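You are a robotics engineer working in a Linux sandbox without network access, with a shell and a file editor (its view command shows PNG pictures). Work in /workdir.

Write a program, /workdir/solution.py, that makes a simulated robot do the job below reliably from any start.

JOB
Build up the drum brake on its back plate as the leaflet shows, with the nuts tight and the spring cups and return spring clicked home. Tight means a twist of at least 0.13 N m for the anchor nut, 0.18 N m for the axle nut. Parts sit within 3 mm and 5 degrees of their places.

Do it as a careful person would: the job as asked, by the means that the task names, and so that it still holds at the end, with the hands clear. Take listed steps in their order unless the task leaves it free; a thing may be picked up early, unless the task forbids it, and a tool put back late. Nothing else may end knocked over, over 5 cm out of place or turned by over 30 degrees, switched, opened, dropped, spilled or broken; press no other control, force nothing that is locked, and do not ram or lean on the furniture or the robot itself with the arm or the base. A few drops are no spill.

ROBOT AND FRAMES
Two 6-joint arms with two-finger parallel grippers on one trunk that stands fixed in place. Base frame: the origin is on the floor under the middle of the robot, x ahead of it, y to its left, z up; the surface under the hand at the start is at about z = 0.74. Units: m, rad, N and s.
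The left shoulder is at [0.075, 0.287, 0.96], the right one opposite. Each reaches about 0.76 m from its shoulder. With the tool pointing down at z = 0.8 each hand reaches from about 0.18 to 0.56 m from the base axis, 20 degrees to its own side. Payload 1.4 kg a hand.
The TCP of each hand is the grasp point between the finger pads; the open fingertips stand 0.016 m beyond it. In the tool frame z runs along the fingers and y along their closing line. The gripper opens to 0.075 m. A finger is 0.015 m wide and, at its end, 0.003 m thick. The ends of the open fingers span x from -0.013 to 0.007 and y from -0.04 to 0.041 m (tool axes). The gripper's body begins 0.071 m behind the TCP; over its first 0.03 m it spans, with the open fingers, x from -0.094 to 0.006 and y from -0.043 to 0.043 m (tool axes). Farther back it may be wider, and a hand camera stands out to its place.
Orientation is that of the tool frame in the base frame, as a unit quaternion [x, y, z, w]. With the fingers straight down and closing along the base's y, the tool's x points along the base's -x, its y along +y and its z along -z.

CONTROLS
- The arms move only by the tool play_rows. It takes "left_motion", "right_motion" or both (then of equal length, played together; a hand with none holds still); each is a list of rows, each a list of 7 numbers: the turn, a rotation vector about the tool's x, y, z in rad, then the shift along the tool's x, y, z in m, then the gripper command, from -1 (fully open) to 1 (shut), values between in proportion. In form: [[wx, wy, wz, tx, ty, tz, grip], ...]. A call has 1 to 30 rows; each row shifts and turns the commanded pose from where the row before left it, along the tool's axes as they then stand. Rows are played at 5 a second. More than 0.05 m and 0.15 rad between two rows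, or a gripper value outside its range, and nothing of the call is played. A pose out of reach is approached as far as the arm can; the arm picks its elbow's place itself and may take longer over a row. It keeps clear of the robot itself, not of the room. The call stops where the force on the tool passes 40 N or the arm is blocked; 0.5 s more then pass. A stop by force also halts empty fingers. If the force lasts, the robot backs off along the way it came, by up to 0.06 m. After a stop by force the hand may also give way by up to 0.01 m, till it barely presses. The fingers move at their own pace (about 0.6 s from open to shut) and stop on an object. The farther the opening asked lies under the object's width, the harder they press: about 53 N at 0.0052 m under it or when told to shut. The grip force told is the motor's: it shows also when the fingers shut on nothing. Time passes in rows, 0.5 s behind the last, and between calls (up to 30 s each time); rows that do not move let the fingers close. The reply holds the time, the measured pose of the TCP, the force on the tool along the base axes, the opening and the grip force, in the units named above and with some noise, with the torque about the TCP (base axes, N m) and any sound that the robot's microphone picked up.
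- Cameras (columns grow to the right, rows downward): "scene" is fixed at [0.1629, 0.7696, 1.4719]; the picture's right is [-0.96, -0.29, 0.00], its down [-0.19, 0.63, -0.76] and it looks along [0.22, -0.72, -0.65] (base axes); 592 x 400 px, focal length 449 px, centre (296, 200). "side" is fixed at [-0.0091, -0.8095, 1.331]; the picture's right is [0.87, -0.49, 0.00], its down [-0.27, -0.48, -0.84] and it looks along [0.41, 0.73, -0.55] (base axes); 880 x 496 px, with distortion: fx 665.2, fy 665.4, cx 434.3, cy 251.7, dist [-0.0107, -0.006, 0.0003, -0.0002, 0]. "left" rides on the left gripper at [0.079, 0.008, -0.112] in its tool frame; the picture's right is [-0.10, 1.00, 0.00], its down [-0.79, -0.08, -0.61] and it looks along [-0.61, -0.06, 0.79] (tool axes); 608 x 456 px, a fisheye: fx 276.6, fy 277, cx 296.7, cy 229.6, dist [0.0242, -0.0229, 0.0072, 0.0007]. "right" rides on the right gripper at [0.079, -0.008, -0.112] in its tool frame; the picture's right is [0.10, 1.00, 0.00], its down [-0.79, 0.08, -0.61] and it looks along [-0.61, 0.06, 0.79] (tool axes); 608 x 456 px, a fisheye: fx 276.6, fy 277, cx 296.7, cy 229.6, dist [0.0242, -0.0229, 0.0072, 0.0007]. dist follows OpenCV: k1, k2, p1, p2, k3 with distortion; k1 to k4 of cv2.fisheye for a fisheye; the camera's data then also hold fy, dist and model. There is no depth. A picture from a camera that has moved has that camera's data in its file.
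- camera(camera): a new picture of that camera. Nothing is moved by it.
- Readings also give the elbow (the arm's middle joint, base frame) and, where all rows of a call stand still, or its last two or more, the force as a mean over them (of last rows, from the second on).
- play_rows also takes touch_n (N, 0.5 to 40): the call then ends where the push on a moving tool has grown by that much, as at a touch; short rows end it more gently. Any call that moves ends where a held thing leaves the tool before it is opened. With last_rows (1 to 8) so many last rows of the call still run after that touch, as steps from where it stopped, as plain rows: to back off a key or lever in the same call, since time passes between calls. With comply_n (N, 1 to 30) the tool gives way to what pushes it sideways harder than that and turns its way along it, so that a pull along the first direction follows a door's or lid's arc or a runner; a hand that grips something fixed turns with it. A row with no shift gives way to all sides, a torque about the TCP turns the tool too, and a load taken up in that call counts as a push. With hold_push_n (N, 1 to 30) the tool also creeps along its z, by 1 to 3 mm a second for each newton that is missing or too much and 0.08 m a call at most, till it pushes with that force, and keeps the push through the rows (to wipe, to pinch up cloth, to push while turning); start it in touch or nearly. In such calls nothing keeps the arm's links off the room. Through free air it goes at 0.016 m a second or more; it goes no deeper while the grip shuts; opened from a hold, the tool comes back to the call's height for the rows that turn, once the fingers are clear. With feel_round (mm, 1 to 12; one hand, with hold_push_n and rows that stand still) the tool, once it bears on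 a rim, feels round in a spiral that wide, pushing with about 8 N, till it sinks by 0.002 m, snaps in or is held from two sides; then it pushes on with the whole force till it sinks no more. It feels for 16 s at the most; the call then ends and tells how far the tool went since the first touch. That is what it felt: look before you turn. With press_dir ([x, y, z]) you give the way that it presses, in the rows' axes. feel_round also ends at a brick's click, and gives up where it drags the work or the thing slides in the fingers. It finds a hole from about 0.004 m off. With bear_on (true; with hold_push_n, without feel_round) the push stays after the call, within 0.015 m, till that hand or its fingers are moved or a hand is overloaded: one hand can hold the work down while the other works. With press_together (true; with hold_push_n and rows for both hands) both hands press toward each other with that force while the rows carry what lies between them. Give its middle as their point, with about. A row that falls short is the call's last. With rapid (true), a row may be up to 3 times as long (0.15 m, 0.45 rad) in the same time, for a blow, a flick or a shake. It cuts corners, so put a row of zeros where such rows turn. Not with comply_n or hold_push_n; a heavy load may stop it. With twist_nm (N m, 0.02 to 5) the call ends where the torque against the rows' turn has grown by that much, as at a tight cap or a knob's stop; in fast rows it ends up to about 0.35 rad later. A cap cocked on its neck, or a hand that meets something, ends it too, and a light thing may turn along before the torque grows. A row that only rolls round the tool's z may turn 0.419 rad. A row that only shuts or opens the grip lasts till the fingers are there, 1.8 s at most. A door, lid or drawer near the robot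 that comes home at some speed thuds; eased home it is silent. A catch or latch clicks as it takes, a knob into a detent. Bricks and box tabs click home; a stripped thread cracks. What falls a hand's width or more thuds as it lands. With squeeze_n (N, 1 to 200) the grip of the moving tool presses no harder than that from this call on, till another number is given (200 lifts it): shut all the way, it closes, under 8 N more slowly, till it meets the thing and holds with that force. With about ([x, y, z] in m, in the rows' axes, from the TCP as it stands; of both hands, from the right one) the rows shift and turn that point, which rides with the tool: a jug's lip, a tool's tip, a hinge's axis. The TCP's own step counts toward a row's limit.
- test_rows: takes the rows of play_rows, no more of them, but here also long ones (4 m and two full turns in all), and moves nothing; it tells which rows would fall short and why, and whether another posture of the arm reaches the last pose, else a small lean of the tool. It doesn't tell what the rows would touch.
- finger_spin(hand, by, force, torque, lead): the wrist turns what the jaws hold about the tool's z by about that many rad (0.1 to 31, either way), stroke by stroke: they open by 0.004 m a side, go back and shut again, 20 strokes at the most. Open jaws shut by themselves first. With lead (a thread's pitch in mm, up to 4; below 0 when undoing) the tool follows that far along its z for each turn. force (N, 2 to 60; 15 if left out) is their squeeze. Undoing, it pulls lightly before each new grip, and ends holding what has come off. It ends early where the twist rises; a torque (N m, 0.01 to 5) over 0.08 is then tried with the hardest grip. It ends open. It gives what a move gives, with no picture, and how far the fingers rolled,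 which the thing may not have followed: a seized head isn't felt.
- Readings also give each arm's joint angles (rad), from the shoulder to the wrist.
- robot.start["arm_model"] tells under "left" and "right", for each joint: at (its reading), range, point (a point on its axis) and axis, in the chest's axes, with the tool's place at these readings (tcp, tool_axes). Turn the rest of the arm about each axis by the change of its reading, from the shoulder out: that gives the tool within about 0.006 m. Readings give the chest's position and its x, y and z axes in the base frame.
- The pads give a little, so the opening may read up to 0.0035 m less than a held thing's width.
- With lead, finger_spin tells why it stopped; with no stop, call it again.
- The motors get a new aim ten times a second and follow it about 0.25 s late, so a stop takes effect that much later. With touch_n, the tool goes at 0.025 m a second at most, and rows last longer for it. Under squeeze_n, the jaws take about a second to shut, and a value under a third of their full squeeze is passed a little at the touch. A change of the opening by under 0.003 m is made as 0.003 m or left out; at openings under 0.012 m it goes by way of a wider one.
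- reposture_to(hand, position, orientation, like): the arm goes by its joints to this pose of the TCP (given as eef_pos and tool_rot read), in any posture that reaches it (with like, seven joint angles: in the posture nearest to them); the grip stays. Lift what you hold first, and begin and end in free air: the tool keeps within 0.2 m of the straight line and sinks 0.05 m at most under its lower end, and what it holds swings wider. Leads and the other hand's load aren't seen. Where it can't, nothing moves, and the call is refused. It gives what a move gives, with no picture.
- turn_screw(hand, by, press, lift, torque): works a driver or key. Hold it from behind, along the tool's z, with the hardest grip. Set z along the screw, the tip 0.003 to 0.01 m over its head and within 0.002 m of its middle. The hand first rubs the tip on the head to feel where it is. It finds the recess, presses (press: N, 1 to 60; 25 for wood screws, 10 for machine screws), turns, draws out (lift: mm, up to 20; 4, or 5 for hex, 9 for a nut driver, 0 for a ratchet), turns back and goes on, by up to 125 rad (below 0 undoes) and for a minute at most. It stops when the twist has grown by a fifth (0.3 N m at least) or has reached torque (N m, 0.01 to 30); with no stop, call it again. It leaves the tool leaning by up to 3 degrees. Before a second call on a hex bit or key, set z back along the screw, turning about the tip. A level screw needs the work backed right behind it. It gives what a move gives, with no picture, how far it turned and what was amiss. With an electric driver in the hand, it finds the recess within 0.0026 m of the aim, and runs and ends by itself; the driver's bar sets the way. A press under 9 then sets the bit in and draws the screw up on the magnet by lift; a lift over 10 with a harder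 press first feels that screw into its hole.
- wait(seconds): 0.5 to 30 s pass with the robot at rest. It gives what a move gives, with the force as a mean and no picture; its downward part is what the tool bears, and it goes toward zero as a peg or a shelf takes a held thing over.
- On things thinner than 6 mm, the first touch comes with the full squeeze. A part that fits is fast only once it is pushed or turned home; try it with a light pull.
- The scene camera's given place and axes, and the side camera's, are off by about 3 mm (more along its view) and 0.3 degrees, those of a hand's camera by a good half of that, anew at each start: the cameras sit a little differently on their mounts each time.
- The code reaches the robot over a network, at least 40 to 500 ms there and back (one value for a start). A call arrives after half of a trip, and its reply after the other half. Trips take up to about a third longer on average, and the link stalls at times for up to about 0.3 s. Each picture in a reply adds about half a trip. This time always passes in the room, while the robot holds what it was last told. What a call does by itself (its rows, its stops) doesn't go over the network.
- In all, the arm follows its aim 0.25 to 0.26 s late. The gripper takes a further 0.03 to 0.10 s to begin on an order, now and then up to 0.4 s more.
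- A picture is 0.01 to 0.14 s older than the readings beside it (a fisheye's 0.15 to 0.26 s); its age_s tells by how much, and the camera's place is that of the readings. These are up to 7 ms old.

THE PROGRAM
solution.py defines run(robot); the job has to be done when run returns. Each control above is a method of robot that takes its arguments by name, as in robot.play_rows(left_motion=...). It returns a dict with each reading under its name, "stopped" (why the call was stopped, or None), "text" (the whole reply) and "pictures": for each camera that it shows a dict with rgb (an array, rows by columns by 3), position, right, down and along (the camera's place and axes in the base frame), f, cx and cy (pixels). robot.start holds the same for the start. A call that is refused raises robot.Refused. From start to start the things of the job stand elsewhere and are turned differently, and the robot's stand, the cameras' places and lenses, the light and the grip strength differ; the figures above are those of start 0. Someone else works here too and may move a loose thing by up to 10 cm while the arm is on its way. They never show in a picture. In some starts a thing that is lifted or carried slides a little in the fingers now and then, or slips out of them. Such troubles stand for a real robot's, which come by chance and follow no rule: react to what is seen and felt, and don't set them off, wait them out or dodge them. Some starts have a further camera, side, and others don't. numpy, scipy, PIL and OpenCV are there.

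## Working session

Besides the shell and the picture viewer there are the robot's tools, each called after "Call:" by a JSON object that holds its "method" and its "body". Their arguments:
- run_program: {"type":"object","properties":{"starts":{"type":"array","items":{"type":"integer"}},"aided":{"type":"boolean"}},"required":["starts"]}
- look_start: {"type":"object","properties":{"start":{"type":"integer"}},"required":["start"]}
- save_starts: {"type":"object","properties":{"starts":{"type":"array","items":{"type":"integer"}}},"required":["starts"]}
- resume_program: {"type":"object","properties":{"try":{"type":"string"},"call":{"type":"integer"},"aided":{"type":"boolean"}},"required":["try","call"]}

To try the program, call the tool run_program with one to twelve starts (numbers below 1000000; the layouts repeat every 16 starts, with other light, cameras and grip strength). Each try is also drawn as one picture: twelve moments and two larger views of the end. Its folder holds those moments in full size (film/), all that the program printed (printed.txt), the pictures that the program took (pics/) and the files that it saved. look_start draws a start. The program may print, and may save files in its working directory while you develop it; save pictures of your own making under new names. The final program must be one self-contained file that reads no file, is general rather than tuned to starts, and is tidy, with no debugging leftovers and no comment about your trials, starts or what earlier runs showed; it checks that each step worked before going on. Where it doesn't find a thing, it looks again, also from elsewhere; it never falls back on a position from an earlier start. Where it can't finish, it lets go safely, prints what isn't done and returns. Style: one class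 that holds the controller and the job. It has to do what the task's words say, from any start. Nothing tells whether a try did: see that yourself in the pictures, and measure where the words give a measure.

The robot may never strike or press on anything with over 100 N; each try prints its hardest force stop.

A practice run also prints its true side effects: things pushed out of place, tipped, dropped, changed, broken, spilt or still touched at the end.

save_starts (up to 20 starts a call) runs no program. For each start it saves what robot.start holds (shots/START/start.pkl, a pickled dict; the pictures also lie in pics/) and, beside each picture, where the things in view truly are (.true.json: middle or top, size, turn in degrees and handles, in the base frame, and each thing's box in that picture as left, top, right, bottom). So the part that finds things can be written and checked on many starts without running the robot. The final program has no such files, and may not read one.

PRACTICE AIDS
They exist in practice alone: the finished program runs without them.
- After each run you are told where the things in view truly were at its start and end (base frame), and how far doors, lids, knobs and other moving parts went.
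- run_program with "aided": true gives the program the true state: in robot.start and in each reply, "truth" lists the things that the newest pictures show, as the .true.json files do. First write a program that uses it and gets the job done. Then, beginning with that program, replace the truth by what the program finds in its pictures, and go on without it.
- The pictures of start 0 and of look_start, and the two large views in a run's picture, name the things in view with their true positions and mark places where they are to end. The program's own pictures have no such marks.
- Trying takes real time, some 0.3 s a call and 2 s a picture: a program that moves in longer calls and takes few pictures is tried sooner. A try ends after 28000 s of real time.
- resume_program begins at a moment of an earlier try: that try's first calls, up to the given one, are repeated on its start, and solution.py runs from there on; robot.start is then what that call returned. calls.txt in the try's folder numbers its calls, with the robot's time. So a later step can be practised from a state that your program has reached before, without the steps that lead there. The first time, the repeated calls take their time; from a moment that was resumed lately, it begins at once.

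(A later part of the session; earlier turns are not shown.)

View /workdir/tmp/m.png

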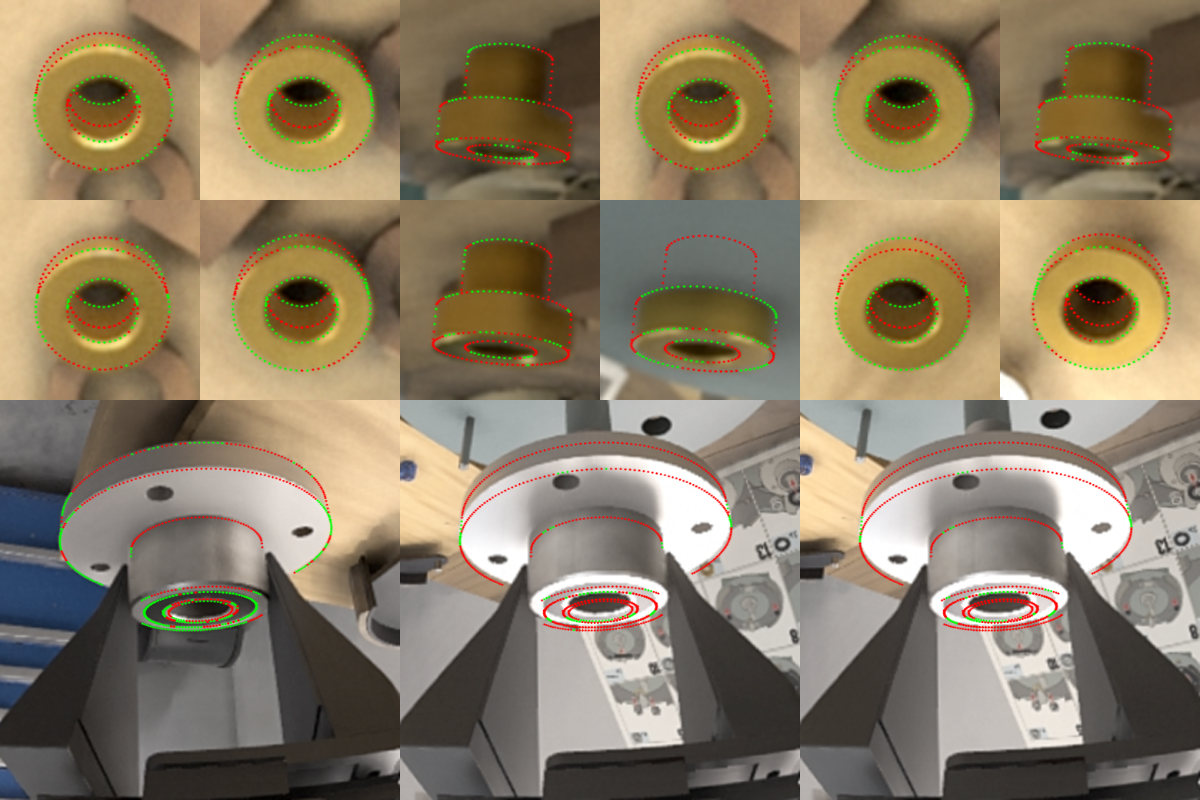

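```bash
cd /workdir && wc -l src/*.py exp/*.py tools/*.py && cat src/00_head.py src/05_class.py src/10_geom.py
```

```text
    15 src/00_head.py
   103 src/05_class.py
   170 src/10_geom.py
    59 src/15_shapes.py
   156 src/20_vision.py
   197 src/30_arm.py
   126 src/40_calib.py
   184 src/50_move.py
   290 src/60_find.py
   161 src/65_stock.py
   188 src/70_plan.py
   245 src/80_handle.py
    20 src/85_fasten.py
    56 src/90_job.py
    21 exp/ident.py
    24 exp/ins.py
    53 exp/ins2.py
    19 exp/probe.py
    50 exp/seq1.py
    25 exp/stiff.py
    18 exp/survey.py
    44 tools/ba0.py
    57 tools/ba1.py
    48 tools/base.py
     6 tools/build.py
    25 tools/dev.py
     7 tools/ed.py
    23 tools/fake.py
    54 tools/geo.py
    52 tools/harness.py
    42 tools/kin2.py
    37 tools/kinfit.py
    18 tools/layout0.py
    19 tools/montage.py
    36 tools/pfit.py
    66 tools/platefit.py
    19 tools/plot.py
    52 tools/runs.py
    36 tools/shapeba.py
     9 tools/show.py
  2830 total
"""Builds up the drum brake on its back plate with two soft arms and their hand cameras."""
from itertools import chain, islice
from types import SimpleNamespace as Record

import cv2
import numpy as np
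from scipy.spatial.transform import Rotation

MM = 0.001
DEG = np.pi / 180
HANDS = ("left", "right")
SIDE = {"left": -1, "right": 1}
UP = np.array([0.0, 0.0, 1.0])
DOWN = np.diag([-1.0, 1.0, -1.0])

# The arm: joint limits, the dead band that friction gives each joint, and the signs of the dither that beats it.
JOINT_LOW = np.array([-2.583, -1.535, 0.46, -1.535, 0.035, -2.059])
JOINT_HIGH = np.array([3.019, 2.059, 3.054, 1.535, 3.106, 2.059])
JOINT_MIDDLE = np.array([0.3, 0.7, 1.5, 1.0, 1.57, 0.0])
PLAY = np.array([0.45, 1.5, 0.9, 0.8, 0.8, 0.8]) * DEG
DITHER = np.array([0.55, 1.7, -1.25, 0.85, 0.85, 0.9]) * DEG
STIFFNESS = np.array([80.0, 80.0, 80.0, 10.0, 10.0, 10.0])
WRIST_TO_TCP = np.array([0.044, 0.0, 0.1663])
FULL_OPENING = 0.075
CAMERA_MOUNT = {"left": (0.079, 0.008, -0.1118, -0.4964, -0.5470, 1.6018),
                "right": (0.079, -0.008, -0.1118, -0.5345, -0.4838, 1.4152)}

# A finger in the tool frame, in mm: along z, the span in x and the thickness; and its two outlines as the camera sees them.
FINGER = np.array([[16, -6, 5.5, 3], [10, -10, 6.5, 3.5], [0, -17, 7, 5], [-10, -24, 8, 6.5], [-30, -38, 9, 13],
                   [-45, -52, 10, 20], [-62, -90, 11, 28]])
FINGER_LINES = (((-0.5, -0.3, 16.4), (-7.5, 0, 13.9), (-13.5, -0.5, 4.9), (-33.5, -0.4, -25.1)),
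                ((3.5, 4.7, 14.9), (6.5, 5, -0.1), (7.5, 5.6, -10.1), (8, 8.5, -20.1), (8.5, 12.2, -30.1), (9.5, 17.2, -45.1)))

# Hand stances: x, y toward the hand's own side, z, heading toward that side and tilt (degrees).
PARKED = (0.3, 0.4, 0.98, 15, 5)
SURVEY = ((0.3, 0.44, 0.95, 10, 3), (0.3, 0.26, 0.95, -10, 3), (0.3, 0.07, 0.95, -25, 5), (0.43, 0.07, 0.95, -25, 18),
          (0.45, 0.25, 0.95, -20, 14), (0.45, 0.43, 0.95, 15, 16), (0.57, 0.41, 0.95, 5, 33), (0.57, 0.25, 0.95, -10, 32),
          (0.54, 0.08, 0.95, -20, 35))

TABLE_GUESS = 0.74
PLATE_HEIGHT = 0.052
BOARD_HEIGHT = 0.012
WORK_AREA = (0.17, 0.85, -0.65, 0.65)
MAP_CELL = 0.002
BLOB_FLOOR = 0.15

# Places on the plate, the left shoe and the left board, in mm.
SIDES = (1, -1)
ANCHOR_PIN = (-80, 24)
STEADY_PIN = (0, 88)
ROLLER_PIN = (81.9, 22.3)
SPRING_POST = (45.5, 71.8)
CAM_HOLE = (82, 0)
CAMSHAFT_HOLDER = (60.2, 15.3)
SPRING_BLOCKS = (-138.4, 0, 16)
RING_RISE = 5.4

# Each kind of part: how many, its colour, its order of symmetry about z (0: round), whether either end may be up,
# and the tilts (degrees, about its y) at which it lies still.
KINDS = {name: Record(count=count, colour=colour, order=order, reversible=reversible, rests=rests)
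         for name, count, colour, order, reversible, rests in (
             ("anchor bush", 2, "brass", 0, True, (0, 90)),
             ("cam bush", 1, "brass", 0, False, (0, 180, 75)),
             ("left shoe", 1, "grey", 1, False, (0,)),
             ("right shoe", 1, "grey", 1, False, (0,)),
             ("camshaft", 1, "grey", 2, False, (0, 180, 86)),
             ("roller", 2, "grey", 0, True, (0, 90)),
             ("link", 1, "grey", 2, True, (0,)),
             ("anchor nut", 2, "grey", 6, True, (0, 90)),
             ("steady spring", 2, "blue", 0, True, (0, 90)),
             ("cup", 2, "grey", 0, False, (0, 180, 90)),
             ("return spring", 1, "red", 2, False, (0, 75, 180)),
             ("hub", 1, "grey", 0, False, (0,)),
             ("washer", 1, "grey", 0, True, (0,)),
             ("axle nut", 1, "brass", 6, True, (0, 90)))}
LARGE = ("left shoe", "right shoe", "hub", "return spring", "link", "camshaft")

# Where each kind can be pinched, in mm: the point, a direction, the width, and whether the fingers close along
# that direction or anywhere across it.
X, Y, Z = np.eye(3)
ALONG, ACROSS = True, False
FLATS = [(np.cos(angle), np.sin(angle), 0) for angle in np.arange(0, 180, 60) * DEG]
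WALL = [np.array([np.cos(angle), np.sin(angle), 0]) for angle in np.array([84, 90, 96]) * DEG]
PINCHES = {
    "anchor bush": [((0, 0, 10.5), Z, 17, ACROSS), ((0, 0, 9.5), Z, 19, ALONG)],
    "cam bush": [((0, 0, 19.5), Z, 28, ACROSS), ((0, 0, 7), Z, 18.8, ACROSS), ((0, 0, 10.5), Z, 21, ALONG)],
    "left shoe": [(110.75 * way + 27 * Z, way, 7.5, ALONG) for way in WALL],
    "right shoe": [(-110.75 * way + 27 * Z, way, 7.5, ALONG) for way in WALL],
    "camshaft": [((0, 0, 46), X, 18.6, ALONG), ((0, 0, 44), Y, 42, ALONG), ((0, 0, 15), Z, 13, ACROSS)],
    "roller": [((0, 0, 9), Z, 20.7, ACROSS), ((0, 0, 7), Z, 14, ALONG)],
    "link": [((0, 0, 3.5), X, 24, ALONG)],
    "anchor nut": [((0, 0, 6), way, 16.8, ALONG) for way in FLATS] + [((0, 0, 4.9), Y, 19.4, ALONG), ((0, 0, 4.9), Z, 9.8, ALONG)],
    "steady spring": [((0, 0, 8), Z, 15.6, ACROSS)],
    "cup": [((0, 0, 5), Z, 18.8, ACROSS), ((0, 0, 4.6), Z, 9.2, ALONG)],
    "return spring": [((0, y, 0), Y, 12.8, ACROSS) for y in (0, 16, -16, 30, -30)],
    "hub": [((0, 0, 41), Z, 46.6, ACROSS)],
    "washer": [((0, 0, 3), Z, 36, ACROSS)],
    "axle nut": [((0, 0, 7.5), way, 24, ALONG) for way in FLATS] + [((0, 0, 6.5), Y, 27.7, ALONG), ((0, 0, 6.5), Z, 13, ALONG)]}
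PAD = np.array([0, 0, 10.5 * MM])
TILTS = np.arange(-40, 61, 5) * DEG

EDGE_FLOOR = 2.5
GRAIN_FLOOR = 5.0
EDGE_NOISE = 0.7


class BrakeBuilder:
    """Controller and job: sees the parts, plans the grips and builds up the brake."""

    def __init__(self, robot):
        self.robot = robot
        self.hands = [self.make_hand(name) for name in HANDS]
        self.take_reply(robot.start)
        self.shapes = self.make_shapes()
        self.plate = Record(kind="plate", shape=self.shapes["plate"], pose=self.frame((0.5, 0, TABLE_GUESS + PLATE_HEIGHT)))
        self.plate_guess = self.plate.pose[:3, 3].copy()
        self.boards, self.loose, self.mounted, self.sightings = [], [], [], []

    # ------------------------------------------------------------------ frames and shapes

    @staticmethod
    def frame(position=(0, 0, 0), turn=(0, 0, 0)):
        """A 4 x 4 pose from a position and a rotation vector or matrix."""
        pose = np.eye(4)
        turn = np.array(turn, float)
        pose[:3, :3] = turn if turn.ndim == 2 else cv2.Rodrigues(turn)[0]
        pose[:3, 3] = position
        return pose

    @staticmethod
    def inverse(pose):
        back = np.eye(4)
        back[:3, :3] = pose[:3, :3].T
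        back[:3, 3] = -pose[:3, 3] @ pose[:3, :3]
        return back

    @staticmethod
    def carry(pose, points):
        return np.asarray(points) @ pose[:3, :3].T + pose[:3, 3]

    @staticmethod
    def twist(pose):
        """Shift and rotation vector of a pose, as six numbers."""
        return np.r_[pose[:3, 3], Rotation.from_matrix(pose[:3, :3]).as_rotvec()]

    @staticmethod
    def arc(radius, start=0.0, end=360.0, at=(0, 0)):
        """Points of an arc; lengths in mm, angles in degrees."""
        count = int(np.clip(abs(end - start) * DEG * radius / 1.2, abs(end - start) / 15, abs(end - start) / 1.5))
        angles = np.linspace(start, end, count + 1, endpoint=abs(end - start) < 360) * DEG
        return np.c_[np.cos(angles), np.sin(angles)] * radius + at

    @staticmethod
    def prism(outline, low, high, *holes):
        """An upright prism (given in mm) with its outlines and a table of signed distances."""
        size = np.ptp(outline, axis=0).max() * MM
        loops = []
        for loop in (outline, *holes):
            loop = np.array(loop, float) * MM
            ahead = np.roll(loop, -1, axis=0)
            pieces = np.ceil(np.linalg.norm(ahead - loop, axis=1) / max(1.5 * MM, size / 70)).astype(int)
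            loop = np.vstack([np.linspace(a, b, n, endpoint=False) for a, b, n in zip(loop, ahead, pieces)])
            area = cv2.contourArea(loop.astype(np.float32), True)
            loops.append(loop if (area > 0) == (not loops) else loop[::-1])
        cell = max(0.15 * MM, size / 450)
        margin = min(size, 20 * MM)
        corner = loops[0].min(0) - margin
        columns, rows = ((loops[0].max(0) + margin - corner) / cell).astype(int) + 1
        inside = np.zeros((rows, columns), np.uint8)
        cv2.fillPoly(inside, [np.round((loop - corner) / cell * 16).astype(np.int32) for loop in loops], 1, shift=4)
        table = (cv2.distanceTransform(1 - inside, cv2.DIST_L2, 5)
                 - np.maximum(cv2.distanceTransform(inside, cv2.DIST_L2, 5) - 1, 0)) * cell
        middle = (loops[0].min(0) + loops[0].max(0)) / 2
        return Record(loops=loops, low=low * MM, high=high * MM, cell=cell, corner=corner, table=table.astype(np.float16),
                      middle=middle, radius=np.linalg.norm(loops[0] - middle, axis=1).max())

    def tube(self, outer, low, high, bore=0.0, at=(0, 0)):
        return self.prism(self.arc(outer / 2, at=at), low, high, *([self.arc(bore / 2, at=at)] if bore else []))

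    @staticmethod
    def shape(*prisms):
        """A rigid shape of prisms, with all their outline segments in flat arrays."""
        starts, ends, spans, follows = [], [], [], []
        for prism in prisms:
            for loop in prism.loops:
                follows.append(np.roll(np.arange(len(loop)), -1) + sum(map(len, starts)))
                starts.append(loop)
                ends.append(np.roll(loop, -1, axis=0))
                spans.append(np.tile([prism.low, prism.high], (len(loop), 1)))
        starts, ends, spans = np.vstack(starts), np.vstack(ends), np.vstack(spans)
        along = (ends - starts) / np.linalg.norm(ends - starts, axis=1, keepdims=True)
        balls = np.vstack([np.c_[ends, spans[:, level], np.zeros(len(ends))] for level in (0, 1)])
        low, high = balls[:, :3].min(0), balls[:, :3].max(0)
        return Record(prisms=prisms, middles=(starts + ends) / 2, ends=ends, along=along, spans=spans, balls=balls,
                      follows=np.concatenate(follows), low=low, high=high, centre=(low + high) / 2)

    @staticmethod
    def rods(*lines):
        """A shape of round rods, each given in mm as its radius and the points that it runs through."""
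        balls, directions = [], []
        for radius, line in lines:
            for a, b in zip(np.array(line[:-1]) * MM, np.array(line[1:]) * MM):
                length = np.linalg.norm(b - a)
                count = int(np.ceil(length / (1.5 * MM)))
                balls.append(np.c_[a + np.outer((np.arange(count) + 0.5) / count, b - a), np.full(count, radius * MM)])
                directions.append(np.tile((b - a) / length, (count, 1)))
        balls = np.vstack(balls)
        low, high = (balls[:, :3] - balls[:, 3:]).min(0), (balls[:, :3] + balls[:, 3:]).max(0)
        return Record(prisms=(), balls=balls, directions=np.vstack(directions), low=low, high=high, centre=(low + high) / 2)

    @staticmethod
    def outline_distance(prism, points):
        """Signed distance of points from a prism's outline, seen along its axis."""
        cells = (points[..., :2] - prism.corner) / prism.cell
        kept = np.clip(cells, 0, np.array(prism.table.shape[::-1]) - 1)
        index = (kept + 0.5).astype(int)
        near = prism.table[index[..., 1], index[..., 0]].astype(float)
        beyond = np.hypot(*np.moveaxis(cells - kept, -1, 0)) * prism.cell
        far = np.hypot(*np.moveaxis(points[..., :2] - prism.middle, -1, 0)) - prism.radius
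        return np.where(beyond > 0, np.maximum(np.hypot(near, beyond), far), near)

    def distance(self, bodies, points, limit=0.03):
        """Signed distance of each point from the nearest of the bodies, up to a limit."""
        flat = points.reshape(-1, 3)
        nearest = np.full(len(flat), limit)
        for body in bodies:
            local = self.carry(self.inverse(body.pose), flat)
            close = np.flatnonzero(np.all((local > body.shape.low - limit) & (local < body.shape.high + limit), axis=1))
            if len(close):
                local = local[close]
                for ball in () if body.shape.prisms else body.shape.balls[::2]:
                    nearest[close] = np.minimum(nearest[close], np.linalg.norm(local - ball[:3], axis=1) - ball[3])
                for prism in body.shape.prisms:
                    across = self.outline_distance(prism, local)
                    along = np.maximum(prism.low - local[:, 2], local[:, 2] - prism.high)
                    gap = np.hypot(np.maximum(across, 0), np.maximum(along, 0)) + np.minimum(np.maximum(across, along), 0)
                    nearest[close] = np.minimum(nearest[close], gap)
        return nearest.reshape(points.shape[:-1])

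    def hidden(self, bodies, points, eye):
        """Which points the bodies hide from the eye."""
        covered = np.zeros(len(points), bool)
        steps = np.array([0.04, 0.2, 0.35, 0.5, 0.65, 0.8, 0.96])
        for body in bodies:
            back = self.inverse(body.pose)
            local = self.carry(back, points)
            ray = self.carry(back, eye) - local + 1e-9
            flat = (ray[:, :2] ** 2).sum(1)
            for prism in body.shape.prisms:
                offset = prism.middle - local[:, :2]
                mid = (offset * ray[:, :2]).sum(1) / flat
                half = np.sqrt(np.maximum(mid ** 2 - ((offset ** 2).sum(1) - prism.radius ** 2) / flat, 0))
                levels = (np.array([[prism.low + 0.1 * MM], [prism.high - 0.1 * MM]]) - local[:, 2]) / ray[:, 2]
                enter = np.maximum(np.maximum(levels.min(0), mid - half), 0)
                leave = np.minimum(np.minimum(levels.max(0), mid + half), 1)
                hit = np.flatnonzero((leave > enter) & ~covered)
                if len(hit):
                    share = enter[hit, None] + (leave - enter)[hit, None] * steps
                    samples = local[hit, None] + ray[hit, None] * share[..., None]
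                    covered[hit] = self.outline_distance(prism, samples).min(1) < -0.1 * MM - prism.cell
        return covered

    def contour(self, body, eye):
        """A body's edges and silhouettes that face the eye: points, directions and ways to the nearer twin edge."""
        shape, turn = body.shape, body.pose[:3, :3].T
        local = self.carry(self.inverse(body.pose), eye)
        if not shape.prisms:
            aside = np.cross(shape.directions, local - shape.balls[:, :3])
            aside *= shape.balls[:, 3:] / np.linalg.norm(aside, axis=1, keepdims=True)
            points = np.vstack([shape.balls[:, :3] + aside, shape.balls[:, :3] - aside])
            return self.carry(body.pose, points), np.tile(shape.directions @ turn, (2, 1)), np.zeros_like(points)
        sight = local[:2] - shape.middles
        facing = sight[:, 0] * shape.along[:, 1] > sight[:, 1] * shape.along[:, 0]
        points, directions, twins = [], [], []
        for level, exposed in ((0, local[2] < shape.spans[:, 0]), (1, local[2] > shape.spans[:, 1])):
            seen = np.flatnonzero(facing | exposed)
            twins.append(np.outer((shape.spans[seen, 1 - level] - shape.spans[seen, level]) * ~exposed[seen], UP))
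            points.append(np.c_[shape.middles[seen], shape.spans[seen, level]])
            directions.append(np.c_[shape.along[seen], np.zeros(len(seen))])
        for index in np.flatnonzero(facing != facing[shape.follows]):
            low, high = shape.spans[index]
            count = max(1, int((high - low) / (1.5 * MM)))
            heights = low + (np.arange(count) + 0.5) * (high - low) / count
            points.append(np.c_[np.tile(shape.ends[index], (count, 1)), heights])
            directions.append(np.tile(UP, (count, 1)))
            twins.append(np.zeros((count, 3)))
        return self.carry(body.pose, np.vstack(points)), np.vstack(directions) @ turn, np.vstack(twins) @ turn
```

```bash
cd /workdir && cat src/15_shapes.py src/20_vision.py
```

```text
    @staticmethod
    def box(x0, x1, y0, y1):
        return np.array([(x0, y0), (x1, y0), (x1, y1), (x0, y1)], float)

    def nut_shape(self, flats, height, bore):
        corners = np.arange(30, 360, 60) * DEG
        return self.shape(self.prism(np.c_[np.cos(corners), np.sin(corners)] * flats / 3 ** 0.5, 0, height, self.arc(bore / 2)))

    def shoe_shape(self, side):
        """A shoe about the plate's middle: web, rim, lining, roller pin and spring post."""
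        arc, prism, mirror = self.arc, self.prism, np.array([1, side])
        eye, hole, nose, post = np.array([ANCHOR_PIN, STEADY_PIN, ROLLER_PIN, SPRING_POST])
        web = np.vstack([arc(72, 33, 148), arc(16.6, -10, -180, eye), arc(107, 148, 32), arc(11, 0, -132, nose)])
        rim = np.vstack([arc(110, 32, 148), arc(107, 148, 32)])
        lining = np.vstack([arc(114.5, 37.6, 142.4), arc(110, 142.4, 37.6)])
        return self.shape(prism(web * mirror, 15, 19, arc(9.25, at=eye) * mirror, arc(4.3, at=hole) * mirror),
                          prism(rim * mirror, 0, 34), prism(lining * mirror, 0, 34),
                          self.tube(7.8, 19, 31.5, at=nose * mirror), self.tube(4.6, 19, 28.5, at=post * mirror))

    def return_spring_shape(self):
        """The coil along y, and the wires and rings that run on from its top."""
        reach, ring = SPRING_POST[1], np.c_[self.arc(5.4, 0, 359), np.full(len(self.arc(5.4, 0, 359)), RING_RISE)]
        wires = [[(0, 41 * side, RING_RISE), (0, (reach - 5.4) * side, RING_RISE)] for side in SIDES]
        rings = [ring + [0, reach * side, 0] for side in SIDES]
        return self.rods((6.4, [(0, -40, 0), (0, 40, 0)]), *[(1.05, line) for line in wires + rings])

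    def make_shapes(self):
        """The things of the job, in mm, each as it stands when mounted."""
        tube, prism, shape, arc, box = self.tube, self.prism, self.shape, self.arc, self.box
        anchors, steadies = ([np.multiply(pin, (1, side)) for side in SIDES] for pin in (ANCHOR_PIN, STEADY_PIN))
        head = np.array([(9.3, -21), (9.3, 7.9), (5.7, 16), (-1, 20.4)])
        slab = prism(box(-165, 165, -120, 120), -12, 0)
        return {
            "plate": shape(prism(arc(122), -4, 0, arc(10, at=CAM_HOLE)), tube(60, 0, 4.2), tube(33.3, 4.2, 26),
                           tube(20, 26, 74), tube(16, 74, 96), *[tube(10, 0, 20, at=pin) for pin in anchors],
                           *[tube(9.5, 20, 36, at=pin) for pin in anchors], *[tube(6, 0, 40, at=pin) for pin in steadies]),
            "stand": shape(prism(box(-95, 95, -95, 95), -52, -4)),
            "leaflet": shape(*[prism(box(210 + 0.55 * z, 370, -215, 215), z - 52, z - 22) for z in range(0, 280, 30)]),
            "left board": shape(slab, tube(30.7, 0, 16, 15.3, CAMSHAFT_HOLDER), tube(36, 0, 7, 21, (-83.2, 88.5)),
                                *[prism(box(-150.4, -126.4, y - 10, y + 10), 0, 16) for y in (-72.5, 72.5)],
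                                *[prism(box(-97, -66, y - 3, y + 3), 0, 8) for y in (-55, -75)]),
            "right board": shape(slab, *[prism(box(-125, -94, y - 2, y + 2), 0, 8) for y in (52, 76)]),
            "anchor bush": shape(tube(17, 0, 19, 11.4)),
            "cam bush": shape(tube(18.8, 0, 17, 14.6), tube(28, 17, 21, 14.6)),
            "left shoe": self.shoe_shape(1),
            "right shoe": self.shoe_shape(-1),
            "camshaft": shape(tube(13, 0, 24.4), tube(17.2, 24.4, 36), prism(np.vstack([head, -head]), 36, 50)),
            "roller": shape(tube(20.7, 0, 14, 9.7)),
            "link": shape(prism(np.vstack([arc(12, 0, 180, (0, 24)), arc(12, 180, 360, (0, -24))]), 0, 5,
                                arc(5.8, at=(0, 24)), arc(5.8, at=(0, -24)))),
            "anchor nut": self.nut_shape(16.8, 9.8, 11.2),
            "steady spring": shape(tube(15.6, 0, 12.6, 12)),
            "cup": shape(tube(18.8, 0, 9.2, 14.8), tube(17.5, -0.3, 3.2, 7)),
            "return spring": self.return_spring_shape(),
            "hub": shape(tube(46.6, 0, 20), tube(96, 20, 29), tube(46.6, 29, 52, 38), tube(38, 29, 52, 25.2), tube(25.2, 0, 52, 21.6)),
            "washer": shape(tube(36, 0, 4.2, 18.1)),
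            "axle nut": self.nut_shape(24, 13, 17.2),
        }

    # ------------------------------------------------------------------ pictures

    @staticmethod
    def lens_project(lens, points):
        """Pixels of points that are given in a camera's frame."""
        x, y, z = np.moveaxis(points, -1, 0)
        k = lens.dist
        if lens.fisheye:
            r = np.hypot(x, y) + 1e-12
            angle = np.arctan2(r, z)
            s = np.minimum(angle * angle, 2.5)
            gain = angle * (1 + s * (k[0] + s * (k[1] + s * (k[2] + s * k[3])))) / r
            u, v = x * gain, y * gain
        else:
            a, b = x / np.maximum(z, 1e-3), y / np.maximum(z, 1e-3)
            s = np.minimum(a * a + b * b, 1.0)
            gain = 1 + s * (k[0] + s * (k[1] + s * k[4]))
            u = a * gain + 2 * k[2] * a * b + k[3] * (s + 2 * a * a)
            v = b * gain + k[2] * (s + 2 * b * b) + 2 * k[3] * a * b
        return np.stack([lens.fx * u + lens.cx, lens.fy * v + lens.cy], -1)

    def project(self, view, points):
        return self.lens_project(view.lens, self.carry(self.inverse(view.pose), points))

    @staticmethod
    def sight_lines(view, pixels):
        """The directions in which a hand's camera sees pixels."""
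        lens, k = view.lens, view.lens.dist
        flat = (pixels - [lens.cx, lens.cy]) / [lens.fx, lens.fy]
        angle = bent = np.linalg.norm(flat, axis=-1, keepdims=True) + 1e-9
        for _ in range(3):
            angle = bent / np.polyval([k[3], k[2], k[1], k[0], 1], angle ** 2)
        return np.concatenate([flat / bent * np.sin(angle), np.cos(angle)], -1) @ view.pose[:3, :3].T

    def make_view(self, picture):
        """A picture with its lens, its given pose and its fields of edge strength and direction."""
        lens = Record(fx=picture["f"], fy=picture.get("fy", picture["f"]), cx=picture["cx"], cy=picture["cy"],
                      dist=np.r_[picture.get("dist", []), np.zeros(5)], fisheye=picture.get("model") == "fisheye")
        left, _, right = np.linalg.svd(np.array([picture["right"], picture["down"], picture["along"]], float).T)
        rgb = np.ascontiguousarray(picture["rgb"][..., :3], np.uint8)
        free = np.zeros(rgb.shape[:2], np.uint8)
        free[3:-3, 3:-3] = 1
        if lens.fisheye:
            rows, columns = np.indices(free.shape)
            free[np.hypot((columns - lens.cx) / lens.fx, (rows - lens.cy) / lens.fy) > 1.06] = 0
        return Record(rgb=rgb, lens=lens, pose=self.frame(picture["position"], left @ right), free=free, fields=None)

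    @staticmethod
    def edge_fields(view):
        """Per pixel: colour structure tensor and slope of the light; edge direction (angle doubled) times clarity."""
        if view.fields is None:
            rgb = view.rgb.astype(np.float32)
            light, tone = (cv2.GaussianBlur(image, (0, 0), 0.6) for image in ((rgb / 255) ** 2.2, np.sqrt(rgb + 12) * 20))
            slope = np.sqrt((cv2.Scharr(light, -1, 1, 0) ** 2 + cv2.Scharr(light, -1, 0, 1) ** 2).sum(2))
            gx, gy = cv2.Scharr(tone, -1, 1, 0) / 32, cv2.Scharr(tone, -1, 0, 1) / 32
            xx, yy, xy = (gx * gx).mean(2), (gy * gy).mean(2), (gx * gy).mean(2)
            tensor = np.dstack([xx + yy, xx - yy, 2 * xy, slope])
            crest = (slope / (cv2.dilate(slope, np.ones((3, 3))) + 1e-6)) ** 2
            crest *= np.clip(5 * (1 - cv2.GaussianBlur(slope, (0, 0), 2.5) / (slope + 1e-6)), 0, 1)
            clarity = crest * view.free / (tensor[..., 0] + GRAIN_FLOOR ** 2)
            view.fields = Record(tensor=tensor, direction=tensor[..., 1:3] * clarity[..., None])
        return view.fields

    @staticmethod
    def sample(image, pixels, mode=cv2.INTER_LINEAR):
        flat = pixels.reshape(-1, 2).astype(np.float32)
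        padded = np.zeros((len(flat) // 512 + 1, 512, 2), np.float32)
        padded.reshape(-1, 2)[:len(flat)] = flat
        values = cv2.remap(image, padded, None, mode).reshape(-1, *image.shape[2:])
        return values[:len(flat)].reshape(pixels.shape[:-1] + image.shape[2:])

    def visible_edges(self, view, bodies, others=()):
        """The edge points of the bodies that the view should show, with their pixels and normals."""
        eye = view.pose[:3, 3]
        contours = [self.contour(body, eye) for body in bodies]
        points, directions, twins = (np.concatenate(column) for column in zip(*contours))
        pixels = self.project(view, points)
        keep = np.flatnonzero(self.sample(view.free, pixels, cv2.INTER_NEAREST))
        keep = keep[~self.hidden([*bodies, *others], points[keep], eye)]
        along = self.project(view, points[keep] + directions[keep] * 0.1 * MM) - pixels[keep]
        length = np.linalg.norm(along, axis=1) + 1e-9
        normals = np.c_[along[:, 1], -along[:, 0]] / length[:, None]
        apart = np.abs(((self.project(view, points[keep] + twins[keep]) - pixels[keep]) * normals).sum(1))
        distinct = np.where(twins[keep].any(1), np.clip((apart - 2) / 4, 0, 0.7), 1)
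        return Record(points=points[keep], pixels=pixels[keep], normals=normals, weights=np.minimum(length * 6, 1) * distinct)

    def edge_support(self, view, edges, shifts=((0, 0),), blur=0.0):
        """How well the picture bears out each edge point (-1 to 1), for each shift in pixels."""
        field = self.edge_fields(view).direction
        if blur:
            field = cv2.GaussianBlur(field, (0, 0), blur)
        values = self.sample(field, edges.pixels + np.asarray(shifts, float)[:, None])
        nx, ny = edges.normals.T
        return values[..., 0] * (nx * nx - ny * ny) + values[..., 1] * 2 * nx * ny

    def edge_offsets(self, view, edges, reach):
        """For each edge point the way along its normal to the likeliest edge in the picture, and its worth."""
        steps = np.arange(-np.ceil(2 * reach + 1), np.ceil(2 * reach + 1) + 0.1, 0.5)
        pixels = edges.pixels[:, None] + edges.normals[:, None] * steps[:, None]
        tensor = self.sample(self.edge_fields(view).tensor, pixels, cv2.INTER_CUBIC)
        nx, ny = edges.normals.T[..., None]
        aligned = tensor[..., 1] * (nx * nx - ny * ny) + tensor[..., 2] * 2 * nx * ny
        before, here, after = tensor[:, :-2, 3], tensor[:, 1:-1, 3], tensor[:, 2:, 3]
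        worth = (np.maximum(aligned, 0) / (np.abs(tensor[..., 0]) + EDGE_FLOOR ** 2))[:, 1:-1] ** 2
        worth *= (here >= before) & (here > after) & (self.sample(view.free, pixels[:, 1:-1], cv2.INTER_NEAREST) > 0)
        best = np.argmax(worth * np.abs(tensor[:, 1:-1, 0]) ** 0.15 * np.exp(-0.5 * (steps[1:-1] / reach) ** 2), axis=1)
        pick = np.arange(len(best)), best
        bend = np.minimum(before[pick] - 2 * here[pick] + after[pick], -1e-9)
        fine = np.clip(0.25 * (before[pick] - after[pick]) / bend, -0.25, 0.25)
        return steps[1:-1][best] + fine, worth[pick] * edges.weights

    def edge_slopes(self, view, edges, pivot):
        """How each edge point moves along its normal as the bodies shift and turn in the pivot's axes."""
        gradient = np.stack([((self.project(view, edges.points + axis * 1e-5) - edges.pixels) * edges.normals).sum(1)
                             for axis in pivot[:3, :3].T], 1) / 1e-5
        return np.c_[gradient, np.cross(self.carry(self.inverse(pivot), edges.points), gradient)]

    def fit(self, bodies, views, pivot, spread, reaches=(3, 2, 1.2, 0.8), others=(), start=np.zeros(6)):
        """The rigid move of the bodies, about the pivot and within its spread, that best fits the views.

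        Its score is the mean support of the edges, averaged with that in the direction where it is poorest."""
        prior = np.diag(1 / np.maximum(spread, 1e-6) ** 2)
        state, back = np.array(start, float), self.inverse(pivot)
        for reach in (*reaches, None):
            moved_pivot = pivot @ self.frame(state[:3], state[3:])
            move = moved_pivot @ back
            moved = [Record(shape=body.shape, pose=move @ body.pose) for body in bodies]
            edges = [self.visible_edges(view, moved, others) for view in views]
            axes = self.frame(moved_pivot[:3, 3], pivot[:3, :3])
            slopes = np.vstack([self.edge_slopes(*pair, axes) for pair in zip(views, edges)])
            if reach is None:
                break
            offsets, worth = np.hstack([self.edge_offsets(*pair, reach) for pair in zip(views, edges)])
            step = np.zeros(6)
            for scale in (reach, reach * 0.6, reach * 0.45):
                weights = worth / (1 + ((offsets - slopes @ step) / scale) ** 2) ** 2 / EDGE_NOISE ** 2
                information = slopes.T @ (slopes * weights[:, None])
                step = np.linalg.solve(information + prior, slopes.T @ (weights * offsets) - prior @ state)
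            state = state + step
        support = np.concatenate([self.edge_support(*pair)[0] for pair in zip(views, edges)])
        weights = np.concatenate([edge.weights for edge in edges])
        bearings = np.arctan2(slopes[:, 1], slopes[:, 0]) - np.arange(0, np.pi, np.pi / 6)[:, None]
        facing = weights * np.cos(bearings) ** 4
        score = (support @ weights / (weights.sum() + 8) + (facing @ support / (facing.sum(1) + 3)).min()) / 2
        return Record(move=move, state=state, information=information, amount=weights.sum(), score=score)

    def best_shifts(self, view, edges, span, count=1):
        """The shifts in pixels, within a span, at which the edges match the picture best."""
        step = max(1.0, span / 14)
        line = np.arange(-span, span + 0.1, step)
        shifts = np.stack(np.meshgrid(line, line), -1)
        scores = (self.edge_support(view, edges, shifts.reshape(-1, 2), 0.7 * step) @ edges.weights).reshape(len(line), -1)
        peaks = np.argwhere(scores >= cv2.dilate(scores, np.ones((3, 3))))
        peaks = sorted(map(tuple, peaks), key=lambda peak: -scores[peak])[:count]
        return [(scores[peak], shifts[peak]) for peak in peaks]
```

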